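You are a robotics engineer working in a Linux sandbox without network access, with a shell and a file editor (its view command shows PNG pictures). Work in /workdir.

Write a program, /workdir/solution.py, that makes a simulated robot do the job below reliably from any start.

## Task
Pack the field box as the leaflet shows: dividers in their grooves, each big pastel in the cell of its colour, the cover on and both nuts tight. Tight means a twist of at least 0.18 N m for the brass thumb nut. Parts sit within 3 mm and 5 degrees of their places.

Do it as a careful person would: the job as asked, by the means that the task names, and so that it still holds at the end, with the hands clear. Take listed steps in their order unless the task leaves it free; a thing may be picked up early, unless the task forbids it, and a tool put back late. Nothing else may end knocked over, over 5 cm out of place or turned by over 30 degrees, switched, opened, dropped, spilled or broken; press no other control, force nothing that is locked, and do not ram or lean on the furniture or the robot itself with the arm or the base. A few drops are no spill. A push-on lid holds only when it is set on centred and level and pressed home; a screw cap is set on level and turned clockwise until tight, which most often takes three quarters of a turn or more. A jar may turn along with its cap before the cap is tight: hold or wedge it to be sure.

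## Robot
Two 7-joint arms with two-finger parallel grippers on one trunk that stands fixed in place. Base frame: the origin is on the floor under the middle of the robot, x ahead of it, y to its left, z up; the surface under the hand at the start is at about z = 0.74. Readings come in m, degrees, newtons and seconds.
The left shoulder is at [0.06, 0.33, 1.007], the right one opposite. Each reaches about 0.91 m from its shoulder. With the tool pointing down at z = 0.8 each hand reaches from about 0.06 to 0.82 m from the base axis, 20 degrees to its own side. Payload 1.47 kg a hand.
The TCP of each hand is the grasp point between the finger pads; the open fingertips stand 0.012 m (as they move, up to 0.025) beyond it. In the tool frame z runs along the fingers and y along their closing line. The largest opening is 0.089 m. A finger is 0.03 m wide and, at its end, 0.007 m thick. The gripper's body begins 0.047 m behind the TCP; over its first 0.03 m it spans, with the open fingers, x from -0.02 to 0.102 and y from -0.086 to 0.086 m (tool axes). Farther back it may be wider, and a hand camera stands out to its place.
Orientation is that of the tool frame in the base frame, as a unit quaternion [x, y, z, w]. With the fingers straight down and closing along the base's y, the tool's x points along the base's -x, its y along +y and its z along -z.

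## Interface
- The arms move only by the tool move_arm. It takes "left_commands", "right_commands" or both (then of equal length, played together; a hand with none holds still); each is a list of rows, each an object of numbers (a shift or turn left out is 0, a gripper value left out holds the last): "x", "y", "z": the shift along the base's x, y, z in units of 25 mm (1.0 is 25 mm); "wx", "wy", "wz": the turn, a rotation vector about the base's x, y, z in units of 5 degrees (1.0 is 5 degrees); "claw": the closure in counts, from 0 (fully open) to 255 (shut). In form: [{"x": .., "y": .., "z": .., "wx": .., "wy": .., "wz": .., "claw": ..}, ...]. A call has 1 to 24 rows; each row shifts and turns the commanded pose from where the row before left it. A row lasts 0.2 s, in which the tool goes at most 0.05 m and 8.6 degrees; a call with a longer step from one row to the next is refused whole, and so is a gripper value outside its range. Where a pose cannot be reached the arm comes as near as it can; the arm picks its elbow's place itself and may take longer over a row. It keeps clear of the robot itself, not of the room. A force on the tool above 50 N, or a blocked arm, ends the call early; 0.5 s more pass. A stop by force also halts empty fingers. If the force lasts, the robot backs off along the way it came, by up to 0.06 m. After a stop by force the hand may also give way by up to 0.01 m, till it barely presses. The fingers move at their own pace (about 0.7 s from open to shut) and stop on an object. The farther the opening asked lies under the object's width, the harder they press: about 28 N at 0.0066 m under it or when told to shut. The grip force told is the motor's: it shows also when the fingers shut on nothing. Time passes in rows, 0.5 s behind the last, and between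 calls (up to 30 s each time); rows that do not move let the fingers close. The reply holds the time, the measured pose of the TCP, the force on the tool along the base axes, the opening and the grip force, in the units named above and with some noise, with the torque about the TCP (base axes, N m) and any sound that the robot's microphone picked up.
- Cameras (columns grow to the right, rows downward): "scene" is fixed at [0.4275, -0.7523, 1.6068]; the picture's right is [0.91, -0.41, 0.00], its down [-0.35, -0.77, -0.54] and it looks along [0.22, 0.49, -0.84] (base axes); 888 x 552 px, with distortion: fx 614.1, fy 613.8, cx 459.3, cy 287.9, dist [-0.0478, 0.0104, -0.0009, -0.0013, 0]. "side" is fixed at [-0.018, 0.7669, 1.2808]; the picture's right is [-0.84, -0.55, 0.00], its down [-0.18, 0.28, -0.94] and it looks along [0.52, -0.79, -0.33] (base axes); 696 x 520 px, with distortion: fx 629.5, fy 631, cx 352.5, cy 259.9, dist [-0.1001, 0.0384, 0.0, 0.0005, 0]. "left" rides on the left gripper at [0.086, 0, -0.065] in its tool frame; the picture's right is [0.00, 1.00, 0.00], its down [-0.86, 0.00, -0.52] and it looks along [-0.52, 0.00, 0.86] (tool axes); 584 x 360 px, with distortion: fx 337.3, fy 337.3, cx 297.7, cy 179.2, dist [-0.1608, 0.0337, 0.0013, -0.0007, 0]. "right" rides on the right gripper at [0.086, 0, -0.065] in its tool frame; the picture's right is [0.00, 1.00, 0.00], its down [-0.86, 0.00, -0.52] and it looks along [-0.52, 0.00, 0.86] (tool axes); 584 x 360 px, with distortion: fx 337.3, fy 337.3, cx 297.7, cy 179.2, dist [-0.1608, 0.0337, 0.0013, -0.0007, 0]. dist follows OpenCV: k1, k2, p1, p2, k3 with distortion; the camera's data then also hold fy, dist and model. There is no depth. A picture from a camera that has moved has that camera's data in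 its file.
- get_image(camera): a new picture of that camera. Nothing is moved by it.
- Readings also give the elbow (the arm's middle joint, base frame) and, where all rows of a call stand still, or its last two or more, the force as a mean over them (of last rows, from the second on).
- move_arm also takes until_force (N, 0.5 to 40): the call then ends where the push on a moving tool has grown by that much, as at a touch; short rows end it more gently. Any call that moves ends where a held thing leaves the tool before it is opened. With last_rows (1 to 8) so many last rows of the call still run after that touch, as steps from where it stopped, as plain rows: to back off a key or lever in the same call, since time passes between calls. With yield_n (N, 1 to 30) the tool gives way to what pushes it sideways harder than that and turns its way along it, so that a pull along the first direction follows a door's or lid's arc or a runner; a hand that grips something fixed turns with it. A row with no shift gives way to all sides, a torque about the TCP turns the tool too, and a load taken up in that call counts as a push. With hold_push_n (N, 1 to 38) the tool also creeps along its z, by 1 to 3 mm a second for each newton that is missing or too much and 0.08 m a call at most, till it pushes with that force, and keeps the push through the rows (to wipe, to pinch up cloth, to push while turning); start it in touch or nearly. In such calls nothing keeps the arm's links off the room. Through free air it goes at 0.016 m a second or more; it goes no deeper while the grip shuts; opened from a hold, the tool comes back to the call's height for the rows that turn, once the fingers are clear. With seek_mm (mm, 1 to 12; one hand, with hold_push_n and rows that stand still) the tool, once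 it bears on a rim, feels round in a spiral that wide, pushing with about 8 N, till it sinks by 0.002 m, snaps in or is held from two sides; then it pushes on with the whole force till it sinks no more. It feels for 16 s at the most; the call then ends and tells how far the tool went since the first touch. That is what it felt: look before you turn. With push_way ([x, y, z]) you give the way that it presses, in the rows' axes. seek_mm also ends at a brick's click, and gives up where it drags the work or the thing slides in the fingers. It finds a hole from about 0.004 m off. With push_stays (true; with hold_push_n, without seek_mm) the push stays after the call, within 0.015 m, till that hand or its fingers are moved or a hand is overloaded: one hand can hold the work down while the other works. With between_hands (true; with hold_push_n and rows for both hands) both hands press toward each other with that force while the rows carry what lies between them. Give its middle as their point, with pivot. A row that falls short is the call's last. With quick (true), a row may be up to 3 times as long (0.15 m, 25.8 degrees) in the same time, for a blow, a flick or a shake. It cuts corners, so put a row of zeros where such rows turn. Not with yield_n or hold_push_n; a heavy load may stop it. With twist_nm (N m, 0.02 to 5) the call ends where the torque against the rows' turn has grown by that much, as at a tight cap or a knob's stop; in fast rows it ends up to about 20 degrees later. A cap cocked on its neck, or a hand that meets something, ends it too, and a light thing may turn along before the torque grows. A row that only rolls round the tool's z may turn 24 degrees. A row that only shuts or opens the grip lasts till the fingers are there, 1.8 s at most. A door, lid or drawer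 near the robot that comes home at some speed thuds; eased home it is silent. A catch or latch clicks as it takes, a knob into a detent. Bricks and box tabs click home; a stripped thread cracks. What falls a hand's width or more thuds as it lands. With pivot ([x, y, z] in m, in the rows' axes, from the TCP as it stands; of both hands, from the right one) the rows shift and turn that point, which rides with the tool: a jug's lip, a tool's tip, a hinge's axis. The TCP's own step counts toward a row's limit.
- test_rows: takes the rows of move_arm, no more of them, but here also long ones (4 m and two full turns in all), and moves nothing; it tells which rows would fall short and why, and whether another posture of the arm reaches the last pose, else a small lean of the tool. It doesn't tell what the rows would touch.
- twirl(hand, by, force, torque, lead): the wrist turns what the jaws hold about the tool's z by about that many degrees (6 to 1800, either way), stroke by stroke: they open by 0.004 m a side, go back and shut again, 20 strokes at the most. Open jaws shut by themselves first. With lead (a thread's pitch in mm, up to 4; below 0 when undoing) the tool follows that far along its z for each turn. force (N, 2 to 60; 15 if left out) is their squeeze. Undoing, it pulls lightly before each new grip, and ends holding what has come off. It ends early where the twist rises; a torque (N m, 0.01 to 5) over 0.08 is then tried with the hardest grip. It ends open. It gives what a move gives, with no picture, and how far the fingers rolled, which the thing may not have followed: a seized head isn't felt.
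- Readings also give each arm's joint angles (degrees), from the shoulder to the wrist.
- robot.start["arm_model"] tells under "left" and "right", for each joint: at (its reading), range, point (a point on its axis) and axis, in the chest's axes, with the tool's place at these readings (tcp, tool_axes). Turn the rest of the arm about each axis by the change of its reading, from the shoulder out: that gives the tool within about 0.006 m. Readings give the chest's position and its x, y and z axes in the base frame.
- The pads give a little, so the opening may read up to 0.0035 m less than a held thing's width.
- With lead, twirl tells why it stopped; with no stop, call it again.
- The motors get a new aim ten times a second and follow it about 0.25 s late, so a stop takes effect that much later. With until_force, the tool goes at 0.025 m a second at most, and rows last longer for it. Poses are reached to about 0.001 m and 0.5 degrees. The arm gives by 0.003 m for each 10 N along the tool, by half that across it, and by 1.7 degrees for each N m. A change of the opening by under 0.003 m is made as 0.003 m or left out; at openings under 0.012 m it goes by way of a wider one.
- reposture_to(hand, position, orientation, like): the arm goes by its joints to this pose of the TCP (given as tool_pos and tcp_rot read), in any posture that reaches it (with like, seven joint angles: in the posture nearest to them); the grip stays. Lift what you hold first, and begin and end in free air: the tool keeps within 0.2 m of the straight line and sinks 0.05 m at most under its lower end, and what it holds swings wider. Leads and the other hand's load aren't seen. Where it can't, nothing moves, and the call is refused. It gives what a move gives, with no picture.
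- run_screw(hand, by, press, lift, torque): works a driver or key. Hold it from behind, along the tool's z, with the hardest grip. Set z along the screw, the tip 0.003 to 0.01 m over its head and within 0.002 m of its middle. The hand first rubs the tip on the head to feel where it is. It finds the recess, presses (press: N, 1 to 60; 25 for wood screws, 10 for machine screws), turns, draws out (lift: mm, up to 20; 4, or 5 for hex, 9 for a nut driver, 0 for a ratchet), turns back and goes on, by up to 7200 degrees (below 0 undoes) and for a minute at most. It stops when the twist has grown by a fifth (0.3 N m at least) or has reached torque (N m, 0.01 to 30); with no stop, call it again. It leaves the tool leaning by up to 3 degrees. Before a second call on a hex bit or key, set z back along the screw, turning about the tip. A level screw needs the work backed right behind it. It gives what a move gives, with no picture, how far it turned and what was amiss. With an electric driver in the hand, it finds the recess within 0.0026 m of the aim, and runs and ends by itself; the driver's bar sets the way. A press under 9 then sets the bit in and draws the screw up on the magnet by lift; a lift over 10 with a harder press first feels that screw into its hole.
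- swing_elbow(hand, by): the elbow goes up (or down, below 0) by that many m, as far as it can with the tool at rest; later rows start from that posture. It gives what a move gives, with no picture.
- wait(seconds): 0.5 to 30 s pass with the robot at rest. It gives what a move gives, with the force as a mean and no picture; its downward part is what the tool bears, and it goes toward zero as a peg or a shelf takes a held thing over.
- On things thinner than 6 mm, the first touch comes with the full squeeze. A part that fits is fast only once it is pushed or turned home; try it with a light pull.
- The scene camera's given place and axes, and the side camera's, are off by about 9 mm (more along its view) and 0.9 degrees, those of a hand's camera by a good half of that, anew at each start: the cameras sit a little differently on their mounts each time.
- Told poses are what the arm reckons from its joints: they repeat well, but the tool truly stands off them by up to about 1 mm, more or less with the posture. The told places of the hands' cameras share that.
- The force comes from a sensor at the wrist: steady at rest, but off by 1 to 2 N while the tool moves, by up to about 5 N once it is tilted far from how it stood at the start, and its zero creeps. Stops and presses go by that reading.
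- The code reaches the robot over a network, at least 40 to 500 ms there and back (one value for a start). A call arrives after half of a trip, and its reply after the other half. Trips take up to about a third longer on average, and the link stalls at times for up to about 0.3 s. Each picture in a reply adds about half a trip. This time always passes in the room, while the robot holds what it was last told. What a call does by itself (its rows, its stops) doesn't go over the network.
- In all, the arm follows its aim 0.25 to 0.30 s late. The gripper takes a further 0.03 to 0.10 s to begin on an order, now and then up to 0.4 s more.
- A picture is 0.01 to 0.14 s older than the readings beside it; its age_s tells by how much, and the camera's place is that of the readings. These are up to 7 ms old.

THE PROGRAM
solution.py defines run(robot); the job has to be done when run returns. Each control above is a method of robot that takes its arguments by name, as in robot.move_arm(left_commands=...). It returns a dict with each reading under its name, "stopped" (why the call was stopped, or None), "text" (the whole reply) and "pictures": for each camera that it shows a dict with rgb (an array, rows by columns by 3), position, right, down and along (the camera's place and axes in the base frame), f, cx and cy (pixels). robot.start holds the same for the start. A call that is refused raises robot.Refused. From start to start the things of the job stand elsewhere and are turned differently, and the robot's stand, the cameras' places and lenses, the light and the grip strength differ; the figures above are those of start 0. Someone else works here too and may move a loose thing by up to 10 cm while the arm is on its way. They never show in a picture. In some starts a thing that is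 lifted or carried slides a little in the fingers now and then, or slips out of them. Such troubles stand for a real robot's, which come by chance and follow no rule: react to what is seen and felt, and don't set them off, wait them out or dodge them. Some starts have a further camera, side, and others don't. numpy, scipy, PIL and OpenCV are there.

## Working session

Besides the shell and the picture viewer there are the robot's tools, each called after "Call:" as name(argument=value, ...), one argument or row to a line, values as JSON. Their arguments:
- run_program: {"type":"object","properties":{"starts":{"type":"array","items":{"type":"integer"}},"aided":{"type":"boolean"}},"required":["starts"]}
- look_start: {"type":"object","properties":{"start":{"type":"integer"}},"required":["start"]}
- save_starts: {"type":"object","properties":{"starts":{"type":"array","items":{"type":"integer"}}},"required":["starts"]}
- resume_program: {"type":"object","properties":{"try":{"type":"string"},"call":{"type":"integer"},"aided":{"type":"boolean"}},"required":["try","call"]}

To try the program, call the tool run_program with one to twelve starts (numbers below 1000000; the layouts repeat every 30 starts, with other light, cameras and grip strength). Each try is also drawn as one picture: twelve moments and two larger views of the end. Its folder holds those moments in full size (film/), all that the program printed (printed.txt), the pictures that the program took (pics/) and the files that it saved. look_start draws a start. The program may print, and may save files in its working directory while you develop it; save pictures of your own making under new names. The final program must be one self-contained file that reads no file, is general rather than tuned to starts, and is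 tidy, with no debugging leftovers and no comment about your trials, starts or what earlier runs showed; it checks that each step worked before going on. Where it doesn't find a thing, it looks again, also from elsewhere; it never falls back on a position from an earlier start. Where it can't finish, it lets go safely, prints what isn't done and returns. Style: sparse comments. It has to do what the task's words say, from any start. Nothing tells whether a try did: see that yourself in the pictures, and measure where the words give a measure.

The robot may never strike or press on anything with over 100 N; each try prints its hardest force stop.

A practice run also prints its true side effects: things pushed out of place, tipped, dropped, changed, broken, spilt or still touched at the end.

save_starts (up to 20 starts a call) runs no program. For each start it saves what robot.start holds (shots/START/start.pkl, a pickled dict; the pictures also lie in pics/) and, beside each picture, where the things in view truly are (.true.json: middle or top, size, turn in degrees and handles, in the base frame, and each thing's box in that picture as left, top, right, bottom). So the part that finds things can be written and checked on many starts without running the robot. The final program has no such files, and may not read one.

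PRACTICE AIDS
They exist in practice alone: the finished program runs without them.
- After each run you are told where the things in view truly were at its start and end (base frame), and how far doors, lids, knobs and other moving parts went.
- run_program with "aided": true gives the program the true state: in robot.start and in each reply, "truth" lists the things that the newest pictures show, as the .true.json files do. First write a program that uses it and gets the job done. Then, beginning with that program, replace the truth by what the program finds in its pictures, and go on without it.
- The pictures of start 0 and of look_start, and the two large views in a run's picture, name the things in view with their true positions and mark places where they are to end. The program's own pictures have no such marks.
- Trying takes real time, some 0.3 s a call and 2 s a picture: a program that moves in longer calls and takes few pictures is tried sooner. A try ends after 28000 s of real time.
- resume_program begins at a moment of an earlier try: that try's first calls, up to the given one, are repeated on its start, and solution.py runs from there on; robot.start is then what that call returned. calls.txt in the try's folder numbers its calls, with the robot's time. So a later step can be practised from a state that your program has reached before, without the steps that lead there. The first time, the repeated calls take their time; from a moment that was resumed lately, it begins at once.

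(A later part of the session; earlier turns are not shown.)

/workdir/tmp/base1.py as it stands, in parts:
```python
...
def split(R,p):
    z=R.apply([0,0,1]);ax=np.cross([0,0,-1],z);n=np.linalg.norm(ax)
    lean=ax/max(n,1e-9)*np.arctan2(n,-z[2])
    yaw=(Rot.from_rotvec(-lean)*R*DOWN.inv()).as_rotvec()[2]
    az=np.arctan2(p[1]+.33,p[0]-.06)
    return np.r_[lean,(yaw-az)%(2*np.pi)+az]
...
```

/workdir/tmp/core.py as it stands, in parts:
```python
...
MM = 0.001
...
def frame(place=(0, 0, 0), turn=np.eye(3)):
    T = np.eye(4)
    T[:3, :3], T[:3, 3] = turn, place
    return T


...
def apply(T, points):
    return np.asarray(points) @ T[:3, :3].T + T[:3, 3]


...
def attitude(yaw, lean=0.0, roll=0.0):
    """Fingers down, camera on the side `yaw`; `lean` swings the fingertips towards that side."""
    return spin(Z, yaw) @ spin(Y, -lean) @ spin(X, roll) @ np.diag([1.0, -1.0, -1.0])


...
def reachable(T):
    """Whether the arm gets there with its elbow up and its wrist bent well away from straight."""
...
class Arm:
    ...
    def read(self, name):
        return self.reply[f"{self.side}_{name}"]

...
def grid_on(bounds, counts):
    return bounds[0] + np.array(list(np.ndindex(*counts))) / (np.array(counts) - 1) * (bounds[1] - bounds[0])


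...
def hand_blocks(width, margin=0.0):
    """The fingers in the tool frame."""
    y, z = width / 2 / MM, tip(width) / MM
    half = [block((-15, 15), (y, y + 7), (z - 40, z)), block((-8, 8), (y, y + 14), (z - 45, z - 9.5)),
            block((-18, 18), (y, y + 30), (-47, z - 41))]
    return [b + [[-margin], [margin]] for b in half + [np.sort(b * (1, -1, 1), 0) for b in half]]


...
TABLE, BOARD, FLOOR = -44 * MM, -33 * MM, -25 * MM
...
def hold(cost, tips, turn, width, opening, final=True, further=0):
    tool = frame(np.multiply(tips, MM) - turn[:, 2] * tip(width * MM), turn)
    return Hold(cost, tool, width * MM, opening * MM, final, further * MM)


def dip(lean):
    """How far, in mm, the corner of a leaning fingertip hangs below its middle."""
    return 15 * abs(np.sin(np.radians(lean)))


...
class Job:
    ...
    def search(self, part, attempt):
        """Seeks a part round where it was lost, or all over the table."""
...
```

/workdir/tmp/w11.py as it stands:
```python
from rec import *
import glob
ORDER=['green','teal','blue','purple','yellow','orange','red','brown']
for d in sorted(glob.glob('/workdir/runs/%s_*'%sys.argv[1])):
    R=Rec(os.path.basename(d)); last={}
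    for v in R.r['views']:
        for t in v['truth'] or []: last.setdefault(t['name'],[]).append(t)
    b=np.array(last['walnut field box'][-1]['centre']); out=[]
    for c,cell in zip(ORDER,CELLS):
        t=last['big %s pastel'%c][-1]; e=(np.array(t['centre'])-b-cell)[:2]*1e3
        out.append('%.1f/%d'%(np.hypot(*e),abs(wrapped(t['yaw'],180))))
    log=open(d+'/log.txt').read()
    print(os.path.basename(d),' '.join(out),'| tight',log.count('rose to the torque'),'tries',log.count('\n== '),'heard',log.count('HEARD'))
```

```bash
cd /workdir; cat > tmp/w20.py <<'EOF'
import re,glob,collections
st=collections.defaultdict(list)
for f in sorted(glob.glob('runs/038_start*/log.txt')):
    L=open(f).read().split('\n'); cur=None
    for l in L:
        if l.startswith('== '):
            name=l[3:].split(' call')[0]
        m=re.search(r'variant (\w)',l)
        if m: cur=dict(v=m.group(1),name=name,f=f[9:17],places=[],trouble=[]); st[cur['v']].append(cur)
        if cur and '!!' in l and name==cur['name']: cur['trouble'].append(l.strip())
        if cur and 'before release' in l: cur['before']=l.strip()
        if cur and 'after release' in l: cur['after']=l.strip()
        if cur and 'in place '+cur['name'] in l: cur['places'].append(l.strip())
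for v in sorted(st):
    R=[r for r in st[v] if 'after' in r]
    print('variant',v,len(st[v]),len(R))
    for r in R:
        t=re.search(r'tilt(\d+)',r['after']); off=re.search(r'OFF\(([^)]*)\)',r['after'])
        tb=re.search(r'tilt(\d+)',r['before'])
        fin=r['places'][-1] if r['places'] else ''
        tf=re.search(r'tilt(\d+)',fin); of=re.search(r'OFF\(([^)]*)\)',fin)
        print('  ',r['f'],r['name'][:7].ljust(7),'before tilt',tb and tb.group(1),'after',off and off.group(1),t and t.group(1),'n',len(r['places']),'fin',of and of.group(1),tf and tf.group(1),r['trouble'])
EOF
python3 tmp/w20.py
```

```text
variant A 58 50
   start213 purple  before tilt 0 after 1.0 4.0 0.0 y0 0 n 2 fin 1.0 -1.0 0.0 y2 0 []
   start213 yellow  before tilt 176 after 2.0 -1.0 0.0 y-1 176 n 3 fin 1.2 0.7 1.3 y0 176 []
   start213 orange  before tilt 9 after 2.0 2.0 0.0 y-2 0 n 2 fin 1.4 -0.4 1.3 y1 0 []
   start213 red pas before tilt 0 after 2.0 3.0 0.0 y-1 4 n 2 fin 1.1 0.4 1.1 y1 0 []
   start214 green p before tilt 179 after -1.0 2.0 0.0 y0 149 n 2 fin -1.0 0.0 0.0 y1 149 []
   start214 teal pa before tilt 4 after 4.0 2.0 1.0 y1 27 n 2 fin 1.0 0.0 1.0 y0 28 []
   start214 yellow  before tilt 13 after -1.0 2.0 0.0 y1 0 n 2 fin 0.4 -0.1 0.7 y1 0 []
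   start214 orange  before tilt 16 after -2.0 1.0 0.0 y-1 0 n 2 fin 0.7 -1.0 0.8 y-1 0 []
   start214 red pas before tilt 0 after 2.0 -2.0 0.0 y-1 0 n 3 fin 1.8 -0.8 0.3 y0 0 []
   start219 purple  before tilt 20 after 1.0 1.0 0.0 y1 0 n 2 fin 0.0 0.0 0.0 y0 0 []
   start219 yellow  before tilt 3 after 0.0 -4.0 0.0 y-1 0 n 2 fin -0.5 0.1 0.0 y-1 0 []
   start219 brown p before tilt 0 after 0.0 -2.0 1.0 y1 28 n 2 fin -0.4 -1.9 0.8 y1 28 []
   start221 yellow  before tilt 4 after 0.0 4.0 0.0 y1 0 n 2 fin 1.1 0.2 0.3 y1 0 []
   start221 orange  before tilt 0 after 2.0 0.0 0.0 y2 0 n 1 fin 2.1 0.1 0.5 y2 0 []
   start221 red pas before tilt 1 after 2.0 -1.0 0.0 y1 0 n 2 fin 0.2 0.2 0.2 y0 0 []
   start221 brown p before tilt 1 after 0.0 -2.0 1.0 y-1 28 n 5 fin 0.1 -0.6 0.3 y3 0 []
   start222 green p before tilt 41 after 3.0 0.0 0.0 y2 0 n 2 fin -0.0 0.0 0.0 y0 0 []
   start222 teal pa before tilt 0 after -0.0 3.0 0.0 y1 7 n 2 fin -0.0 1.0 0.0 y-1 0 []
   start222 blue pa before tilt 1 after 3.0 1.0 0.0 y0 27 n 2 fin 1.0 0.0 0.0 y0 27 []
   start222 purple  before tilt 1 after -2.0 0.0 0.0 y1 0 n 1 fin -2.0 0.0 0.0 y1 0 []
   start222 yellow  before tilt 1 after -1.0 3.0 0.0 y0 6 n 2 fin 0.7 -0.6 1.3 y-1 0 []
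   start222 orange  before tilt 175 after 4.0 1.0 0.0 y-4 151 n 2 fin 2.0 1.1 1.4 y0 151 []
   start222 red pas before tilt 1 after 0.0 0.0 0.0 y0 0 n 1 fin 0.8 0.1 1.3 y0 0 []
   start223 green p before tilt 149 after 0.0 -1.0 0.0 y-4 179 n 2 fin 0.0 0.0 0.0 y-1 179 []
   start223 yellow  before tilt 1 after -1.0 -1.0 0.0 y0 0 n 3 fin 0.4 -0.4 0.1 y0 0 []
   start223 red pas before tilt 3 after 0.0 -1.0 0.0 y-3 0 n 2 fin 1.7 0.8 0.4 y0 0 []
   start224 purple  before tilt 0 after 0.0 4.0 0.0 y0 0 n 2 fin 0.0 0.0 0.0 y0 0 []
   start224 yellow  before tilt 2 after -1.0 0.0 0.0 y2 0 n 1 fin -0.9 1.7 1.0 y2 0 []
   start224 orange  before tilt 1 after -3.0 -1.0 0.0 y3 0 n 2 fin -0.7 1.3 0.8 y-1 0 []
   start224 brown p before tilt 3 after -2.0 -2.0 1.0 y1 28 n 3 fin 0.7 0.9 1.7 y-1 28 []
   start225 yellow  before tilt 1 after -1.0 -2.0 0.0 y-2 0 n 3 fin -0.1 -0.8 0.8 y-1 0 []
   start225 orange  before tilt 27 after 2.0 0.0 0.0 y4 0 n 2 fin 0.3 0.2 0.7 y0 0 []
   start225 red pas before tilt 1 after 1.0 -2.0 0.0 y0 7 n 3 fin 1.8 -0.8 0.8 y-2 0 []
   start225 brown p before tilt 1 after -1.0 3.0 0.0 y2 0 n 3 fin -0.1 0.4 0.9 y0 0 []
   start226 purple  before tilt 0 after 0.0 2.0 0.0 y0 0 n 3 fin 0.0 0.0 0.0 y0 0 []
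   start226 orange  before tilt 175 after 3.0 1.0 0.0 y-4 151 n 3 fin 0.9 0.0 0.9 y-1 151 []
   start226 brown p before tilt 0 after 0.0 -1.0 1.0 y1 28 n 2 fin 0.2 -3.0 1.6 y1 28 []
   start229 yellow  before tilt 1 after 0.0 0.0 0.0 y0 0 n 1 fin -0.3 -0.8 0.2 y0 0 []
   start229 orange  before tilt 8 after 2.0 -3.0 0.0 y-1 2 n 2 fin -1.2 0.1 0.5 y-1 0 []
   start229 red pas before tilt 1 after 1.0 1.0 0.0 y2 0 n 1 fin 0.5 -0.2 -0.1 y2 0 []
   start229 brown p before tilt 0 after -1.0 -1.0 1.0 y1 28 n 3 fin 0.7 0.2 0.2 y2 0 []
   start230 blue pa before tilt 1 after 0.0 2.0 0.0 y0 0 n 3 fin -1.0 0.0 0.0 y-1 0 []
   start230 orange  before tilt 0 after 2.0 1.0 0.0 y0 0 n 2 fin 0.1 -0.0 1.1 y0 0 []
   start230 red pas before tilt 0 after -1.0 1.0 0.0 y5 0 n 2 fin 1.2 0.8 0.3 y2 0 []
   start230 brown p before tilt 1 after -1.0 -2.0 1.0 y0 28 n 3 fin 0.6 0.1 1.5 y-1 28 []
   start237 purple  before tilt 0 after 0.0 3.0 0.0 y1 0 n 2 fin 0.0 1.0 0.0 y0 0 []
   start237 yellow  before tilt 0 after -2.0 2.0 0.0 y0 0 n 2 fin 0.5 -0.8 0.4 y0 0 []
   start237 orange  before tilt 2 after 2.0 1.0 0.0 y0 0 n 3 fin -0.5 0.6 0.3 y-1 0 []
   start237 red pas before tilt 0 after 1.0 1.0 0.0 y2 29 n 1 fin 1.5 0.4 0.1 y2 29 []
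   start237 brown p before tilt 0 after -1.0 -2.0 1.0 y0 28 n 4 fin 0.3 -0.1 0.5 y1 0 ['!! grip: stopped in row 1 (right hand): the force on the tool passed its limit at 50 N (the readings are from after the stop); the commanded pose is now the measured one']
variant B 4 4
   start213 teal pa before tilt 2 after -2.0 -1.0 0.0 y2 0 n 2 fin 0.0 1.0 0.0 y0 0 []
   start223 teal pa before tilt 1 after 0.0 -1.0 0.0 y3 0 n 1 fin 0.0 -1.0 0.0 y3 0 []
   start226 teal pa before tilt 1 after 0.0 0.0 0.0 y0 0 n 1 fin 0.0 1.0 0.0 y0 0 []
   start237 blue pa before tilt 9 after 1.0 0.0 0.0 y2 0 n 1 fin 1.0 0.0 0.0 y2 0 []
variant C 17 17
   start213 green p before tilt 12 after 2.0 -2.0 0.0 y0 31 n 2 fin 0.0 0.0 0.0 y1 30 []
   start213 blue pa before tilt 1 after 1.0 1.0 0.0 y0 27 n 2 fin 1.0 0.0 0.0 y-2 27 []
   start214 blue pa before tilt 180 after 0.0 2.0 0.0 y-2 179 n 2 fin 0.0 0.0 0.0 y1 179 []
   start221 green p before tilt 5 after 1.0 2.0 0.0 y1 0 n 2 fin -1.0 -1.0 0.0 y0 0 []
   start221 teal pa before tilt 0 after 0.0 0.0 0.0 y0 0 n 1 fin 0.0 0.0 0.0 y0 0 []
   start221 blue pa before tilt 1 after -1.0 0.0 0.0 y1 0 n 1 fin -1.0 1.0 0.0 y1 0 []
   start224 green p before tilt 1 after 2.0 0.0 0.0 y-2 0 n 1 fin 1.0 0.0 0.0 y-2 0 []
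   start224 teal pa before tilt 0 after -1.0 0.0 0.0 y0 0 n 1 fin -1.0 0.0 0.0 y0 0 []
   start224 blue pa before tilt 27 after 2.0 -1.0 0.0 y0 0 n 2 fin 0.0 0.0 0.0 y0 0 []
   start225 blue pa before tilt 0 after -1.0 4.0 1.0 y-1 23 n 2 fin 1.0 0.0 0.0 y-1 0 []
   start226 green p before tilt 0 after 1.0 0.0 0.0 y-1 0 n 1 fin 1.0 0.0 0.0 y0 0 []
   start226 blue pa before tilt 71 after 2.0 0.0 1.0 y0 71 n 1 fin 1.0 0.0 1.0 y0 71 []
   start229 green p before tilt 179 after -2.0 0.0 0.0 y0 179 n 2 fin 0.0 0.0 0.0 y1 179 []
   start229 blue pa before tilt 0 after 1.0 0.0 0.0 y0 0 n 1 fin 1.0 0.0 0.0 y0 0 []
   start230 green p before tilt 27 after 0.0 2.0 0.0 y1 0 n 5 fin 0.0 -1.0 0.0 y-1 0 []
   start237 green p before tilt 150 after 1.0 -2.0 0.0 y-2 179 n 2 fin 0.0 1.0 0.0 y-1 179 []
   start237 teal pa before tilt 0 after -1.0 0.0 0.0 y1 0 n 1 fin -1.0 0.0 0.0 y1 0 []
variant G 25 25
   start213 brown p before tilt 0 after 0.0 -3.0 1.0 y1 28 n 3 fin 0.4 1.1 2.1 y0 28 []
   start214 purple  before tilt 1 after 0.0 -3.0 0.0 y0 3 n 2 fin 1.0 0.0 0.0 y0 0 []
   start214 brown p before tilt 0 after 0.0 4.0 0.0 y2 0 n 3 fin -1.2 0.5 0.9 y0 0 []
   start219 green p before tilt 0 after 0.0 3.0 0.0 y-2 30 n 2 fin 0.0 -1.0 0.0 y0 30 []
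   start219 teal pa before tilt 0 after 3.0 1.0 1.0 y0 26 n 3 fin 0.0 -1.0 0.0 y-2 0 []
   start219 blue pa before tilt 1 after 0.0 2.0 0.0 y3 0 n 2 fin 1.0 -1.0 0.0 y1 0 []
   start219 orange  before tilt 2 after 1.0 1.0 0.0 y-1 0 n 1 fin 0.5 1.0 -0.1 y-1 0 []
   start219 red pas before tilt 0 after 3.0 2.0 0.0 y-2 28 n 2 fin 0.6 -0.9 -0.1 y0 29 []
   start221 purple  before tilt 1 after -3.0 1.0 0.0 y3 0 n 2 fin -1.0 0.0 0.0 y1 0 []
   start222 brown p before tilt 0 after 0.0 -2.0 1.0 y2 28 n 2 fin 0.8 -1.8 2.3 y2 28 []
   start223 blue pa before tilt 15 after -4.0 0.0 0.0 y2 0 n 2 fin 0.0 0.0 0.0 y0 0 []
   start223 purple  before tilt 1 after 0.0 -3.0 0.0 y0 3 n 2 fin 0.0 0.0 0.0 y0 0 []
   start223 orange  before tilt 7 after -1.0 -2.0 0.0 y0 0 n 2 fin 0.9 0.7 0.5 y-2 0 []
   start223 brown p before tilt 1 after -1.0 -2.0 1.0 y0 28 n 3 fin 0.6 -0.2 0.4 y3 0 []
   start224 red pas before tilt 0 after -1.0 1.0 0.0 y6 0 n 2 fin 0.3 0.7 0.6 y2 0 []
   start225 green p before tilt 31 after 2.0 1.0 0.0 y1 0 n 2 fin 0.0 0.0 0.0 y0 0 []
   start225 teal pa before tilt 0 after -3.0 -1.0 1.0 y1 28 n 2 fin 0.0 1.0 1.0 y-1 28 []
   start225 purple  before tilt 0 after 0.0 2.0 0.0 y2 0 n 3 fin 0.0 1.0 0.0 y1 0 []
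   start226 yellow  before tilt 0 after -1.0 -1.0 0.0 y0 0 n 2 fin -0.2 -0.9 0.6 y-2 0 []
   start226 red pas before tilt 1 after 0.0 -3.0 0.0 y-2 4 n 2 fin 2.2 -0.9 0.6 y-1 0 []
   start229 teal pa before tilt 0 after 0.0 2.0 0.0 y0 0 n 2 fin 0.0 -1.0 0.0 y0 0 []
   start229 purple  before tilt 0 after -1.0 1.0 0.0 y0 0 n 3 fin 1.0 1.0 0.0 y0 0 []
   start230 teal pa before tilt 0 after -4.0 4.0 1.0 y-1 21 n 3 fin -1.0 0.0 0.0 y1 0 []
   start230 purple  before tilt 1 after 0.0 3.0 0.0 y0 0 n 3 fin 1.0 -1.0 0.0 y0 0 []
   start230 yellow  before tilt 0 after 0.0 -4.0 0.0 y-1 3 n 2 fin 2.0 0.2 0.4 y0 0 []
```

```bash
cd /workdir; cat src/e_site.py; sed -n 1,140p src/c_shapes.py; python3 tmp/w11.py 038
```

```text
# ---------------------------------------------------------------- the work place

TABLE, BOARD, FLOOR = -44 * MM, -33 * MM, -25 * MM
CELLS = [np.array([x, y, 0]) * MM for x in (36, -36) for y in (66, 22, -22, -66)]
WALLS = [block(x, (-110, 110), (-33, 0)) for x in ((-79, -70), (70, 79))]
WALLS += [block((-79, 79), y, (-33, 0)) for y in ((-110, -86), (86, 110))]
PACKING_BOARD = block((-218, 102), (-380, 380), (-44, -33))
BOARD_TOP = block((-212, 96), (-374, 374), (-33, -33))
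BATTENS, CRADLES = slab(88, 119, (-33, -24)), block((-85, 59), (-357, -154), (-33, -29.5))
STUDS = [block((-3, 3), (y - 3, y + 3), (0, 19)) for y in (100, -100)]


def within(T, bounds, point, margin=0.0):
    xy = apply(inverse(T), point)[:2]
    return (xy > bounds[0, :2] - margin).all() and (xy < bounds[1, :2] + margin).all()


def encloses(T, bounds, point, margin):
    return (np.abs(apply(inverse(T), point) - bounds.mean(0)) < np.ptp(bounds, axis=0) / 2 + margin).all()


@functools.lru_cache(None)
def hand_points(width):
    body = [block((-20, 38), (-86, 86), (-150, -47)), block((38, 104), (-25, 25), (-90, -47))]
    counts = [(7, 2, 2), (4, 4, 2), (7, 6, 2)] * 2 + [(4, 9, 2), (5, 3, 2)]
    return np.concatenate([grid_on(bounds, n) for bounds, n in zip(hand_blocks(width) + body, counts)])


class Relief:
    """How high things stand on the table, from blocks given with their poses."""

    def __init__(self, box, solids):
        self.box, self.boxes = box, []
        for T, bounds in solids:
            flat = spin(Z, heading(T[:3, 1]))
            corners = apply(T, grid_on(bounds, (2, 2, 2))) @ flat
            self.boxes.append((flat, corners.min(0), corners.max(0)))

    def heights(self, points, margin=0.0):
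        beyond = apply(inverse(self.box), points)[:, 0] - PACKING_BOARD[1, 0] - 5 * MM
        leaflet = 1.9 * np.maximum(beyond, 0)
        heights = self.box[2, 3] + TABLE + leaflet
        for flat, low, high in self.boxes:
            xy = points @ flat[:, :2]
            over = ((xy > low[:2] - margin) & (xy < high[:2] + margin)).all(1)
            heights[over] = np.maximum(heights[over], high[2])
        return heights

    def room(self, T, *widths):
        """How far the hand could sink from this pose before it meets something."""
        points = apply(T, np.concatenate([hand_points(width) for width in widths]))
        return np.min(points[:, 2] - self.heights(points, 1.5 * MM))


def outlook(point, distance, yaw, lean, aside=0.0):
    """A reachable pose from which the hand camera sees the point."""
    across = unit(np.cross(point - SHOULDER, Z))
    for extra in sorted(range(-20, 45, 4), key=abs):
        turn = spin(across, extra) @ attitude(yaw, lean)
        T = frame(point - turn @ (MOUNT[:3, 3] + distance * MOUNT[:3, 2] + aside * Y), turn)
        if reachable(T):
            return T
    raise Trouble("it is out of reach")


# ---------------------------------------------------------------- shapes (sizes in mm)

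def block(x, y, z):
    return np.array([x, y, z], float).T * MM


def slab(x, y, z):
    return block((-x, x), (-y, y), z)


def grid_on(bounds, counts):
    return bounds[0] + np.array(list(np.ndindex(*counts))) / (np.array(counts) - 1) * (bounds[1] - bounds[0])


def ring(radius, z, n):
    t = np.arange(n) * 2 * np.pi / n
    return np.c_[radius * np.cos(t), radius * np.sin(t), np.full(n, z)]


def closed(points):
    return [*points, points[0]]


def oblong(x, y, z):
    return closed([(x, y, z), (-x, y, z), (-x, -y, z), (x, -y, z)])


def twice(lines):
    return [np.array(line) * (s, s, 1) for line in lines for s in (1, -1)]


def hidden(eye, points, blocks):
    """Which points have one of the blocks between themselves and the eye."""
    if not len(blocks):
        return np.zeros(len(points), bool)
    t = (np.asarray(blocks)[:, :, None] - points) / (unit(eye - points) + 1e-9)
    enter, leave = t.min(1).max(2), t.max(1).min(2)
    return ((leave - np.maximum(enter, 0) > 0.3 * MM) & (enter < np.linalg.norm(eye - points, axis=1))).any(0)


class Shape:
    """Short pieces of edge: sharp lines, rims with a known outside, and the hulls of rounded bodies."""

    def __init__(self, lines=(), blocks=(), rounds=(), rims=(), spacing=4.0):
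        self.blocks = [b + np.array([[0.05], [-0.05]]) * MM for b in blocks]
        none = np.zeros(3)
        edges = [(a, b, none, none) for line in lines for a, b in zip(line, line[1:])]
        edges += [(a, b, outside, none) for a, b, outside in rims]
        for points in rounds:
            hull = ConvexHull(points)
            for i, j in np.ndindex(len(hull.simplices), 3):
                k = hull.neighbors[i, j]
                one, other = hull.equations[[i, k], :3]
                if i < k and one @ other < 0.9999:
                    edges.append((*points[np.delete(hull.simplices[i], j)], one, other))
        pieces = []
        for a, b, one, other in np.array(edges, float):
            n = max(1, round(np.linalg.norm(b - a) / spacing))
            pieces += [((a + (b - a) * (i + 0.5) / n) * MM, (b - a) / n / 2 * MM, one, other) for i in range(n)]
        self.points, self.halves, self.one, self.other = np.array(pieces).transpose(1, 0, 2)

    def seen_from(self, eye):
        """The middles and half lengths of the visible pieces, and which way is out on an outline."""
        one, other = (np.sum((eye - self.points) * n, 1) for n in (self.one, self.other))
        keep = np.flatnonzero(one * other <= 0)
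        keep = keep[~hidden(eye, self.points[keep], self.blocks)]
        return self.points[keep], self.halves[keep], (self.one + self.other)[keep]


def hand_blocks(width, margin=0.0):
    """The fingers in the tool frame."""
    y, z = width / 2 / MM, tip(width) / MM
    half = [block((-15, 15), (y, y + 7), (z - 40, z)), block((-8, 8), (y, y + 14), (z - 45, z - 9.5)),
            block((-18, 18), (y, y + 30), (-47, z - 41))]
    return [b + [[-margin], [margin]] for b in half + [np.sort(b * (1, -1, 1), 0) for b in half]]


def finger_shape():
    """The outline of the open fingers as the hand camera sees it."""
    rims = [((11, 44.8, 11.9), (-11, 44.8, 11.9), Z), ((-15.35, 44.8, 6), (-15.35, 44.8, -14.5), -X),
            ((15, 52, 10), (15, 52, -2), Y), ((15, 47.5, 11.2), (15, 50, 11.2), Z), ((8, 58.2, -3), (8, 58.2, -20), Y)]
    return Shape(rims=[np.array(rim) * (1, s, 1) for rim in rims for s in (1, -1)], spacing=1.5)


def box_shape():
    """The origin is the middle of the rim; y runs from stud to stud."""
    notch = ((0, -2.45), (3.5, -2.45), (3.5, 2.45), (0, 2.45))
    side = [(70.1, -86.1, 0), *[(70.1 + d, y + s, 0) for y in (-44, 0, 44) for d, s in notch], (70.1, 86.1, 0),
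            *[(-s, 86.1 + d, 0) for d, s in notch], (-70.1, 86.1, 0)]
    corners = [[(79, y, 0), (79, y, -33)] for y in (110, -110)]
    studs = [np.r_[ring(3, 0, 16), ring(3, 19, 16)] + (0, y, 0) for y in (100, -100)]
    return Shape(twice([side, *corners]) + [oblong(79, 110, 0)], [slab(79, 110, (-33, 0))], studs)


def divider_shapes(half, notches, rim, stand):
    """The divider, its ends and notches alone, and the divider between the battens of its stand.

    The origin is the middle of the top edge; x runs along it. The notches are cut into the edge at height `rim`.
    """
    back = -25 - rim
    stops = [-half, *[x + s for x in notches for s in (-2.5, 2.5)], half]
    teeth = list(zip(stops[::2], stops[1::2]))
    blocks = [slab(half, 2, sorted((back, -12.5)))] + [block(t, (-2, 2), sorted((rim, -12.5))) for t in teeth]
    edges = [[(a, y, z), (b, y, z)] for a, b, z in [(*t, rim) for t in teeth] + [(-half, half, back)] for y in (2, -2)]
    marks = [closed([(x, 2, rim), (x, -2, rim), (x, -2, z), (x, 2, z)]) for x in stops for z in [back if abs(x) == half else -12.5]]
    battens = [[(-stand, y, -17), (stand, y, -17)] for y in (10.5, -10.5)]
    return (Shape(edges + marks, blocks), Shape(marks, blocks, spacing=1.4),
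            Shape(edges + marks + battens, blocks + [slab(stand, 10.5, (-26, -17))]))


def cover_shape():
    """The origin is the middle of the plate's top; y runs from hole to hole."""
    holes = [closed(ring(3.9, 0, 16) + (0, y, 0)) for y in (99.8, -99.8)]
    handle = np.array(oblong(7.4, 39.4, 0) + oblong(7.4, 39.4, 26), float)
    return Shape([oblong(78.7, 110, 0), *holes], [slab(7, 39, (0, 25))], [handle])


def pastel_shape():
    """x runs along it; its back is flattened."""
    rings = [ring(r, s * x, 24) for r, x in ((11, 26), (8, 29)) for s in (1, -1)]
    return Shape(rounds=[np.minimum(np.concatenate(rings)[:, [2, 0, 1]], (99, 99, 10))], spacing=3)


def nut_shapes():
    """The whole nut and its hole alone. The origin is its middle; z points from the boss to the top face."""
    drums = ((12.8, (-3.5, 7.5)), (7.9, (-7.5, -3.5)))
    lines = [closed(ring(r, z, n)) for r, z, n in ((3.1, 7.5, 12), (3.1, -7.5, 12), (12.8, 7.5, 24), (7.9, -7.5, 16))]
    blocks = [slab(x * r, y * r, z) for r, z in drums for x, y in ((0.92, 0.38), (0.7, 0.7), (0.38, 0.92))]
    hulls = [np.r_[ring(r, z[0], 24), ring(r, z[1], 24)] for r, z in drums]
    return Shape(lines, blocks, hulls, spacing=3), Shape(lines[:2], blocks)


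def stud_shape():
    """The part that stands out of the cover, with the origin where the nut's middle belongs."""
    return Shape([], [slab(20, 20, (-20, -6))], [np.r_[ring(3, -14, 16), ring(3, 4.5, 16), ring(2, 5.5, 16)]], spacing=2)


FINGERS, BOX, STUD = finger_shape(), box_shape(), stud_shape()
038_start213 0.0/1 0.0/0 2.0/2 2.2/2 1.4/1 1.4/0 2.2/1 0.0/0 | tight 2 tries 27 heard 0
038_start214 1.0/1 1.0/1 0.0/1 1.0/0 1.0/1 1.0/1 2.2/0 0.0/0 | tight 2 tries 33 heard 0
038_start219 1.0/0 1.0/2 1.0/1 1.4/0 0.0/1 2.2/1 1.4/0 1.4/1 | tight 2 tries 23 heard 0
038_start221 2.0/0 1.4/0 2.8/2 2.2/2 1.0/2 0.0/3 1.4/1 1.4/4 | tight 2 tries 24 heard 0
038_start222 1.0/0 1.0/1 2.0/1 3.6/1 1.0/1 1.4/0 4.1/0 9.1/0 | tight 2 tries 22 heard 0
038_start223 1.0/1 1.0/3 0.0/0 1.0/0 0.0/0 1.4/2 2.0/0 1.0/3 | tight 2 tries 25 heard 0
038_start224 1.0/2 1.0/0 1.0/0 0.0/0 0.0/2 1.0/0 1.0/3 1.0/1 | tight 2 tries 23 heard 0
038_start225 1.0/0 1.0/1 1.0/1 1.0/1 1.4/1 1.4/1 2.2/2 2.2/0 | tight 2 tries 27 heard 0
038_start226 1.4/1 0.0/1 1.4/0 1.0/0 1.4/2 1.0/1 1.4/1 1.4/1 | tight 2 tries 25 heard 0
038_start229 1.0/0 0.0/0 1.0/0 1.4/0 0.0/0 1.4/1 2.2/2 1.4/2 | tight 2 tries 21 heard 0
038_start230 1.4/1 0.0/1 0.0/1 0.0/0 2.2/0 0.0/0 1.0/2 0.0/1 | tight 2 tries 33 heard 0
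038_start237 1.0/1 2.0/1 1.0/3 1.4/1 2.2/1 1.0/0 2.0/2 1.0/2 | tight 2 tries 23 heard 0
```

```bash
cd /workdir; for s in 214 223; do echo "--- $s"; awk '/^== nut/{f=1} f' runs/038_start$s/log.txt | cut -c1-210 | head -60; done
```

```text
--- 214
== nut call 677 t=1025 real=1751
  located nut (444.3 -287.2 747.2 y-0.0 p-0.0 t0.0)  ERR(0.3 -0.2 0.2 y-39.0 tilt0)
  chose 0.00 [444.3 -287.2 767.8|-0.0 0.0 -0.0] rel [0.0 0.0 20.6|0.0 0.0 0.0] (0.025500000000000002, 0.038, True, 0.0) [  9 -10   9 153  -4  25  22]
    687 r grip 0.0 -> 25.7 F [1.1, 0.3, 2.6] z 768.3
      689 STOP stopped in row 6 (right hand): the held thing left the tool; the commanded pose is now the measured one
  !! move: it slipped out of the fingers
== nut call 690 t=1045 real=1770
   sight nut strayed 3 views to 142 r 0.17 (425.3 -331.7 747.1 y-0.0 p-0.0 t180.0)  ERR(-18.7 -44.7 0.1 y-39.0 tilt0) cpu 2
   sight nut strayed 2 views to 144 r 0.03 (425.3 -331.8 746.6 y0.0 p0.0 t180.0)  ERR(-18.7 -44.8 -0.4 y-39.0 tilt0) cpu 1
  located nut (425.3 -331.8 746.6 y0.0 p0.0 t180.0)  ERR(-18.7 -44.8 -0.4 y-39.0 tilt0)
  chose 26.09 [430.4 -331.8 770.0|0.0 29.0 0.0] rel [-6.7 0.0 -23.0|-0.0 -147.0 0.0] (0.025500000000000002, 0.038, False, 0.0) [  5 -16   6 159  -2  25  14]
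    706 r grip 0.0 -> 24.0 F [1.2, -1.6, -0.5] z 770.2
      708 STOP stopped in row 4 (right hand): the held thing left the tool; the commanded pose is now the measured one
  !! move: it slipped out of the fingers
== nut call 709 t=1076 real=1803
   sight nut strayed 3 views to 148 r 0.17 (428.5 -333.1 746.7 y0.0 p0.0 t180.0)  ERR(-15.5 -46.1 -0.3 y-39.0 tilt0) cpu 2
   sight nut strayed 2 views to 150 r 0.03 (428.6 -333.1 747.1 y0.0 p0.0 t180.0)  ERR(-15.4 -46.1 0.1 y-39.0 tilt0) cpu 1
  located nut (428.6 -333.1 747.1 y0.0 p0.0 t180.0)  ERR(-15.4 -46.1 0.1 y-39.0 tilt0)
  chose 24.55 [428.6 -341.3 769.8|36.0 -0.0 -90.0] rel [-9.7 0.0 -22.0|-0.0 -140.0 0.0] (0.025500000000000002, 0.038, False, 0.0) [  2 -15   9 158   0  25  11]
    725 r grip 0.0 -> 24.0 F [0.9, -1.0, 0.3] z 769.5
    730 r feel [542.6 -312.8 778.1|-54.3 -0.9 -90.5] e [-0.1  0.2  4.3] [-0.1 -0.2  0.1] F [0.7, -0.7, -0.7] w 24.0 TOUCH 
    731 r grip 38.0 -> 38.4 F [0.6, -0.9, -1.0] z 778.0
== nut call 732 t=1120 real=1852
   sight nut strayed 2 views to 153 r 0.03 (543.2 -333.9 764.7 y90.7 p-61.1 t118.9)  ERR(0.2 0.1 1.7 y1.7 tilt90) cpu 3
  located nut (543.2 -333.9 764.7 y90.7 p-61.1 t118.9)  ERR(0.2 0.1 1.7 y1.7 tilt90)
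  chose 8.32 [543.4 -349.1 779.6|62.8 0.8 90.7] rel [20.3 0.0 6.1|0.0 56.0 0.0] (0.025500000000000002, 0.038, False, 0.0) [  6  22  -1 105 -13  54 103]
  !! take: it has moved
== nut call 742 t=1140 real=1872
   sight nut strayed 2 views to 156 r 0.03 (545.2 -337.6 771.3 y86.4 p-74.9 t74.9)  ERR(2.2 -3.6 8.3 y-2.6 tilt90) cpu 3
  located nut (545.2 -337.6 771.3 y86.4 p-74.9 t74.9)  ERR(2.2 -3.6 8.3 y-2.6 tilt90)
  chose 0.28 [546.4 -319.0 781.2|-60.8 3.8 -93.6] rel [4.6 0.0 20.6|0.0 14.0 0.0] (0.025500000000000002, 0.038, False, 0.0) [-18  25  26 104 -27  56 111]
    753 r grip 0.0 -> 24.0 F [0.8, -0.8, -1.1] z 781.7
      755 STOP stopped in row 3 (right hand): the held thing left the tool; the commanded pose is now the measured one
  !! move: it slipped out of the fingers
== nut call 756 t=1166 real=1900
   sight nut strayed 3 views to 160 r 0.17 (546.0 -333.1 762.1 y-90.8 p-89.2 t89.2)  ERR(-0.0 -0.1 -0.9 y0.2 tilt90) cpu 2
   sight nut strayed 2 views to 162 r 0.03 (546.0 -333.1 762.1 y89.0 p-89.6 t90.4)  ERR(-0.0 -0.1 -0.9 y0.0 tilt90) cpu 1
  located nut (546.0 -333.1 762.1 y89.0 p-89.6 t90.4)  ERR(-0.0 -0.1 -0.9 y0.0 tilt90)
  chose 2.56 [545.7 -348.3 778.1|62.4 -1.1 89.0] rel [16.0 0.0 15.1|0.0 28.0 0.0] (0.025500000000000002, 0.038, False, 0.0) [ -64    0   57  136   16   45 -107]
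    772 r grip 0.0 -> 24.0 F [0.8, -1.1, -0.2] z 778.5
    777 r feel [542.4 -366.8 780.4|28.0 0.2 -90.3] e [-0.3 -0.   4.5] [ 0.1  0.3 -0.2] F [0.7, -1.0, 0.4] w 24.0 TOUCH 
    778 r grip 38.0 -> 38.4 F [0.8, -1.1, 0.3] z 780.4
== nut call 779 t=1213 real=1956
  located nut (493.3 -12.0 746.9 y-0.0 p-0.0 t0.0)  ERR(0.3 -0.0 -0.1 y42.0 tilt0)
  chose 0.00 [493.3 -12.0 767.5|-0.0 0.0 -0.0] rel [0.0 0.0 20.6|0.0 0.0 0.0] (0.025500000000000002, 0.038, True, 0.0) [ 12  26  35 109 -34  44  67]
    790 r grip 0.0 -> 25.9 F [0.6, -1.5, 0.2] z 767.4
   held [-0.2 -0.0 0.0|-0.0 0.0 0.0] 0.95  ERR(-0.2 -0.3 -0.7 y38.2 tilt0)
   stud [0.0 -0.6 0.0|0.0 0.0 -0.0] 0.91
    803 steered [0.2 0.2] 832.8
    806 r feel [730.1 -101.4 824.3|0.0 0.2 89.5] e [ 0.   0.  11.7] [0. 0. 0.] F [0.3, -1.4, 0.6] w 25.7 TOUCH 
    807 r grip 38.0 -> 38.9 F [0.5, -1.4, 0.2] z 824.3
      810 twirl None t=1296 [0.73, -0.1011, 0.8226] [ 20  60  -3  47   3  71 107] ['fingers rolled: 720.0', 'strokes: 5']
      812 twirl None t=1342 [0.7303, -0.1006, 0.821] [ 22  62  -9  44   9  73 105] ['fingers rolled: 720.0', 'strokes: 5']
      814 twirl None t=1388 [0.73, -0.1009, 0.8189] [ 24  61 -11  48  10  70 105] ['fingers rolled: 720.0', 'strokes: 5']
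      816 twirl the twist at the wrist rose to the torque asked for t=1406 [0.73, -0.1012, 0.8214] [ 13  61  11  47 -10  72 -39] ['fingers rolled: 21.0', 'strokes: 2']
    817 r grip 34.0 -> 34.3 F [0.4, -1.6, 0.3] z 821.4
  in place nut True [-0.5 0.3 0.3|-0.7 0.4 0.0] 0.91  OFF(-0.0 -0.4 -0.0 y39) ERR(-0.1 0.2 -0.6 y-39.1 tilt0)
== nut call 822 t=1414 real=2330
   sight nut strayed 2 views to 171 r 0.03 (542.5 -349.2 757.8 y-0.0 p-0.0 t0.0)  ERR(0.5 -0.2 -0.2 y22.0 tilt0) cpu 1
  located nut (542.5 -349.2 757.8 y-0.0 p-0.0 t0.0)  ERR(0.5 -0.2 -0.2 y22.0 tilt0)
--- 223
== nut call 634 t=951 real=1622
  located nut (550.0 -349.7 757.8 y0.0 p-0.0 t0.0)  ERR(0.0 0.3 -0.2 y1.0 tilt0)
  chose 0.00 [550.0 -349.7 778.5|0.0 0.0 0.0] rel [0.0 0.0 20.6|0.0 0.0 0.0] (0.025500000000000002, 0.038, True, 0.0) [  3   5   2 135  -2  27   8]
    644 r grip 0.0 -> 26.1 F [-0.3, -0.5, 0.4] z 778.1
      645 STOP stopped in row 4 (right hand): the held thing left the tool; the commanded pose is now the measured one
  !! move: it slipped out of the fingers
== nut call 646 t=970 real=1641
   sight nut strayed 3 views to 134 r 0.17 (549.2 -349.7 757.7 y0.0 p-0.0 t0.0)  ERR(-0.8 0.3 -0.3 y1.0 tilt0) cpu 3
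   sight nut strayed 2 views to 136 r 0.03 (549.4 -350.0 758.4 y0.0 p-0.0 t0.0)  ERR(-0.6 -0.0 0.4 y1.0 tilt0) cpu 1
  located nut (549.4 -350.0 758.4 y0.0 p-0.0 t0.0)  ERR(-0.6 -0.0 0.4 y1.0 tilt0)
  chose 0.00 [549.4 -350.0 779.0|-0.0 0.0 0.0] rel [0.0 0.0 20.6|0.0 0.0 0.0] (0.025500000000000002, 0.038, True, 0.0) [  0   5   6 135  -4  27   9]
    662 r grip 0.0 -> 26.1 F [-0.3, -0.6, 0.4] z 778.5
   held [0.5 0.0 -0.0|-0.0 -0.0 0.0] 0.95  ERR(0.6 0.3 -0.3 y0.2 tilt0)
   stud [-0.3 0.7 -0.0|-0.0 -0.0 0.0] 0.97
    670 steered [0.1 0.3] 833.3
    673 r feel [730.2 -299.8 824.3|-0.2 -0.1 90.1] e [-0.4  0.4 11.6] [ 0.1  0.1 -0. ] F [0.0, -0.6, 0.4] w 26.1 TOUCH 
    674 r grip 38.0 -> 38.0 F [-0.3, -0.5, 0.2] z 824.2
      677 twirl None t=1059 [0.7302, -0.2998, 0.8234] [ 11  50 -14  68  13  63  86] ['fingers rolled: 720.0', 'strokes: 5']
      679 twirl None t=1104 [0.7306, -0.3002, 0.8224] [ 11  50 -14  68  12  63  86] ['fingers rolled: 720.0', 'strokes: 5']
      681 twirl None t=1151 [0.7303, -0.2991, 0.8202] [ 11  50 -14  68  12  63  86] ['fingers rolled: 720.0', 'strokes: 5']
      683 twirl the twist at the wrist rose to the torque asked for t=1170 [0.7304, -0.2992, 0.8202] [ -9  50  19  68 -16  63 -89] ['fingers rolled: 44.0', 'strokes: 2']
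    684 r grip 34.0 -> 34.3 F [-0.6, -0.8, 0.1] z 820.2
  in place nut True [0.2 -1.1 0.6|-0.2 0.5 0.0] 0.90  OFF(0.3 0.3 0.0 y-13) ERR(0.4 -0.2 0.2 y13.1 tilt0)
== nut call 689 t=1179 real=1988
  located nut (460.1 -188.7 747.5 y0.0 p-0.0 t0.0)  ERR(0.1 0.3 0.5 y36.0 tilt0)
  chose 0.00 [460.1 -188.7 768.2|-0.0 0.0 15.0] rel [0.0 0.0 20.6|0.0 0.0 0.0] (0.025500000000000002, 0.038, True, 0.0) [ 14   0  15 141 -12  28  40]
    699 r grip 0.0 -> 25.7 F [-0.6, -1.2, 0.0] z 768.7
   held [0.4 -0.0 -0.0|0.0 0.0 0.0] 0.94  ERR(0.2 0.5 0.3 y-38.0 tilt0)
   stud [0.5 -0.5 0.0|0.0 0.0 -0.0] 0.92
    708 steered [0.1 0.2] 833.9
    711 r feel [730.9 -100.8 825.3|0.2 -0.1 89.8] e [-0.1  0.1 11.5] [ 0.1 -0.1 -0. ] F [-0.8, -0.7, 0.3] w 25.7 TOUCH 
    712 r grip 38.0 -> 38.9 F [-0.6, -0.7, 0.2] z 825.3
      715 twirl None t=1257 [0.7305, -0.101, 0.8247] [ 23  60 -11  48  11  71 104] ['fingers rolled: 720.0', 'strokes: 5']
      717 twirl None t=1303 [0.7303, -0.1008, 0.8224] [ 23  61 -11  47  10  71 104] ['fingers rolled: 720.0', 'strokes: 5']
      719 twirl the twist at the wrist rose to the torque asked for t=1358 [0.7303, -0.1009, 0.8212] [20 62 -4 45  4 72 61] ['fingers rolled: 682.0', 'strokes: 6']
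    720 r grip 34.0 -> 34.3 F [-0.3, -1.0, 0.3] z 821.2
  in place nut True [-0.5 -0.4 0.7|0.2 0.5 -0.0] 0.90  OFF(-0.5 -0.5 -0.0 y23) ERR(0.1 0.4 0.3 y-22.9 tilt0)
END t=1365 cpu=114 []
```

```bash
cd /workdir; python3 tmp/w11.py 034; cat tmp/w11.py; diff tmp/src_v5/f_parts.py src/f_parts.py; diff tmp/src_v5/g_job.py src/g_job.py; cat > tmp/w21.py <<'EOF'
exec(open('/workdir/tmp/core.py').read())
for lean,depth in ((18,2.5),(18,1),(18,0),(18,-1),(22,0),(22,-1),(26,0),(26,-1),(26,-2),(30,-2),(34,-2)):
    w=hold(0,(lean/3+2*(depth<0),0,dip(lean)/2-depth),attitude(0,lean),22.5,34)
    ribs=np.concatenate([grid_on(b,(2,2,2)) for b in hand_blocks(w.width)[1::3]])
    P=frame((0,0,FLOOR+9.5*MM)); T=P@w.tool
    up=-MM-apply(T,ribs)[:,2].min()
    tips=np.concatenate([grid_on(b,(2,2,2)) for b in hand_blocks(w.width)[0::3]])
    p=apply(T,tips); low=p[np.argmin(p[:,2])]
    ok=[reachable(frame((x,y,0.769))@w.tool) and reachable(frame((x,y,0.794))@w.tool) for x in (0.73+.036,0.73-.036,0.66-.036) for y in (-0.2,)]
    print(lean,depth,'fall %.1f'%(up*1e3),'corner rel axis %.1f at x %.1f'%((low[2]-P[2,3])*1e3,low[0]*1e3),'corner over resting axis %.1f'%((low[2]+up-P[2,3])*1e3),ok)
EOF
python3 tmp/w21.py; grep -h "^box" runs/038_start*/log.txt | cut -c1-50
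```

```text
from rec import *
import glob
ORDER=['green','teal','blue','purple','yellow','orange','red','brown']
for d in sorted(glob.glob('/workdir/runs/%s_*'%sys.argv[1])):
    R=Rec(os.path.basename(d)); last={}
    for v in R.r['views']:
        for t in v['truth'] or []: last.setdefault(t['name'],[]).append(t)
    b=np.array(last['walnut field box'][-1]['centre']); out=[]
    for c,cell in zip(ORDER,CELLS):
        t=last['big %s pastel'%c][-1]; e=(np.array(t['centre'])-b-cell)[:2]*1e3
        out.append('%.1f/%d'%(np.hypot(*e),abs(wrapped(t['yaw'],180))))
    log=open(d+'/log.txt').read()
    print(os.path.basename(d),' '.join(out),'| tight',log.count('rose to the torque'),'tries',log.count('\n== '),'heard',log.count('HEARD'))
31a32
>     `facing` is the yaw that the hand prefers at the part's place.
33c34
<     yaws, flips, by_colour, least = np.arange(0, 180, 10), (0, 180), False, 0.45
---
>     yaws, flips, facing, by_colour, least = np.arange(0, 180, 10), (0, 180), -20, False, 0.45
189c190
<     slack, by_colour, holds = spread((1.4, 1.5, 4), (999, 999, 3)), True, pastel_holds()
---
>     slack, by_colour, holds = spread((1.3, 1.3, 4), (999, 999, 3)), True, pastel_holds()
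250a252
>     """The jaws close on it along the pastels' length, so that a jolt of the box doesn't set them rolling."""
252c254
<     yaws, flips, guides = [0], range(0, 360, 15), block((0,), (0,), (-7.5,))
---
>     yaws, flips, facing, guides = [0], range(0, 360, 15), 90, block((0,), (0,), (-7.5,))
153,154c153
<             return any((np.abs(apply(inverse(T), place) - bounds.mean(0)) < np.ptp(bounds, axis=0) / 2 + 2 * MM).all()
<                        for T, bounds in solids)
---
>             return any(encloses(T, bounds, place, 2 * MM) for T, bounds in solids)
156c155,156
<         return within(self.box, BATTENS, place, -5 * MM) or any(within(*solid, place, 4 * MM) for solid in solids)
---
>         return within(self.box, BATTENS, place, -5 * MM) or any(
>             encloses(T, bounds, np.r_[place[:2], apply(T, bounds.mean(0))[2]], 4 * MM) for T, bounds in solids)
291c291
<         return min(poses, key=lambda T: abs(swivel(T @ tool) + 20))
---
>         return min(poses, key=lambda T: abs(lean_and_yaw(T @ tool)[3] - part.facing))
375c375
<         self.check(part, self.into_box(target), min(1 + 0.1 * part.nudges, 1.3))
---
>         self.check(part, self.into_box(target), min(1 + 0.06 * part.nudges, 1.3))
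18 2.5 fall 8.1 corner rel axis -4.8 at x -8.3 corner over resting axis 3.3 [np.True_, np.True_, np.True_]
18 1 fall 6.6 corner rel axis -3.3 at x -8.3 corner over resting axis 3.3 [np.True_, np.True_, np.True_]
18 0 fall 5.6 corner rel axis -2.3 at x -8.3 corner over resting axis 3.3 [np.True_, np.True_, np.True_]
18 -1 fall 4.6 corner rel axis -1.3 at x -6.3 corner over resting axis 3.3 [np.True_, np.True_, np.True_]
22 0 fall 5.9 corner rel axis -2.8 at x -6.6 corner over resting axis 3.1 [np.True_, np.True_, np.False_]
22 -1 fall 4.9 corner rel axis -1.8 at x -4.6 corner over resting axis 3.1 [np.True_, np.True_, np.False_]
26 0 fall 6.2 corner rel axis -3.3 at x -4.8 corner over resting axis 2.9 [np.True_, np.False_, np.False_]
26 -1 fall 5.2 corner rel axis -2.3 at x -2.8 corner over resting axis 2.9 [np.True_, np.False_, np.False_]
26 -2 fall 4.2 corner rel axis -1.3 at x -2.8 corner over resting axis 2.9 [np.True_, np.False_, np.False_]
30 -2 fall 4.5 corner rel axis -1.7 at x -1.0 corner over resting axis 2.8 [np.False_, np.False_, np.False_]
34 -2 fall 4.9 corner rel axis -2.2 at x 0.9 corner over resting axis 2.7 [np.False_, np.False_, np.False_]
box (730.7 -200.7 783.2 y-0.2 p-0.0 t0.0) mount [-
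box (731.0 -200.3 783.9 y-0.0 p0.0 t0.0) mount [-1
box (731.1 -200.0 784.9 y-0.1 p0.0 t0.0) mount [-0
box (730.6 -199.9 784.3 y-0.0 p-0.0 t0.0) mount [1
box (680.3 -199.6 783.2 y0.1 p-0.0 t0.0) mount [-6
box (731.0 -199.6 784.1 y0.1 p-0.0 t0.0) mount [-0
box (731.4 -200.9 783.9 y-0.1 p0.0 t0.0) mount [0.
box (731.0 -199.1 783.7 y0.1 p0.0 t0.0) mount [6.4
box (730.6 -198.2 784.0 y0.1 p0.0 t0.0) mount [-5.
box (731.5 -199.1 784.4 y0.1 p0.0 t0.0) mount [-1.
box (730.8 -200.5 784.0 y-0.1 p-0.0 t0.0) mount [-
box (731.0 -249.7 784.1 y0.1 p-0.0 t0.0) mount [-0Traceback (most recent call last):
  File "/workdir/tmp/w11.py", line 5, in <module>
    R=Rec(os.path.basename(d)); last={}
  File "/workdir/tmp/rec.py", line 8, in __init__
    s.r=pickle.load(open('/workdir/runs/%s/rec.pkl'%path,'rb')); s.events=s.r['events']; s.mount=s.r['mount']; s.light=s.r['light']; s.box=s.r['box']
                    ~~~~^^^^^^^^^^^^^^^^^^^^^^^^^^^^^^^^^^^^^^
FileNotFoundError: [Errno 2] No such file or directory: '/workdir/runs/034_start213/rec.pkl'
```

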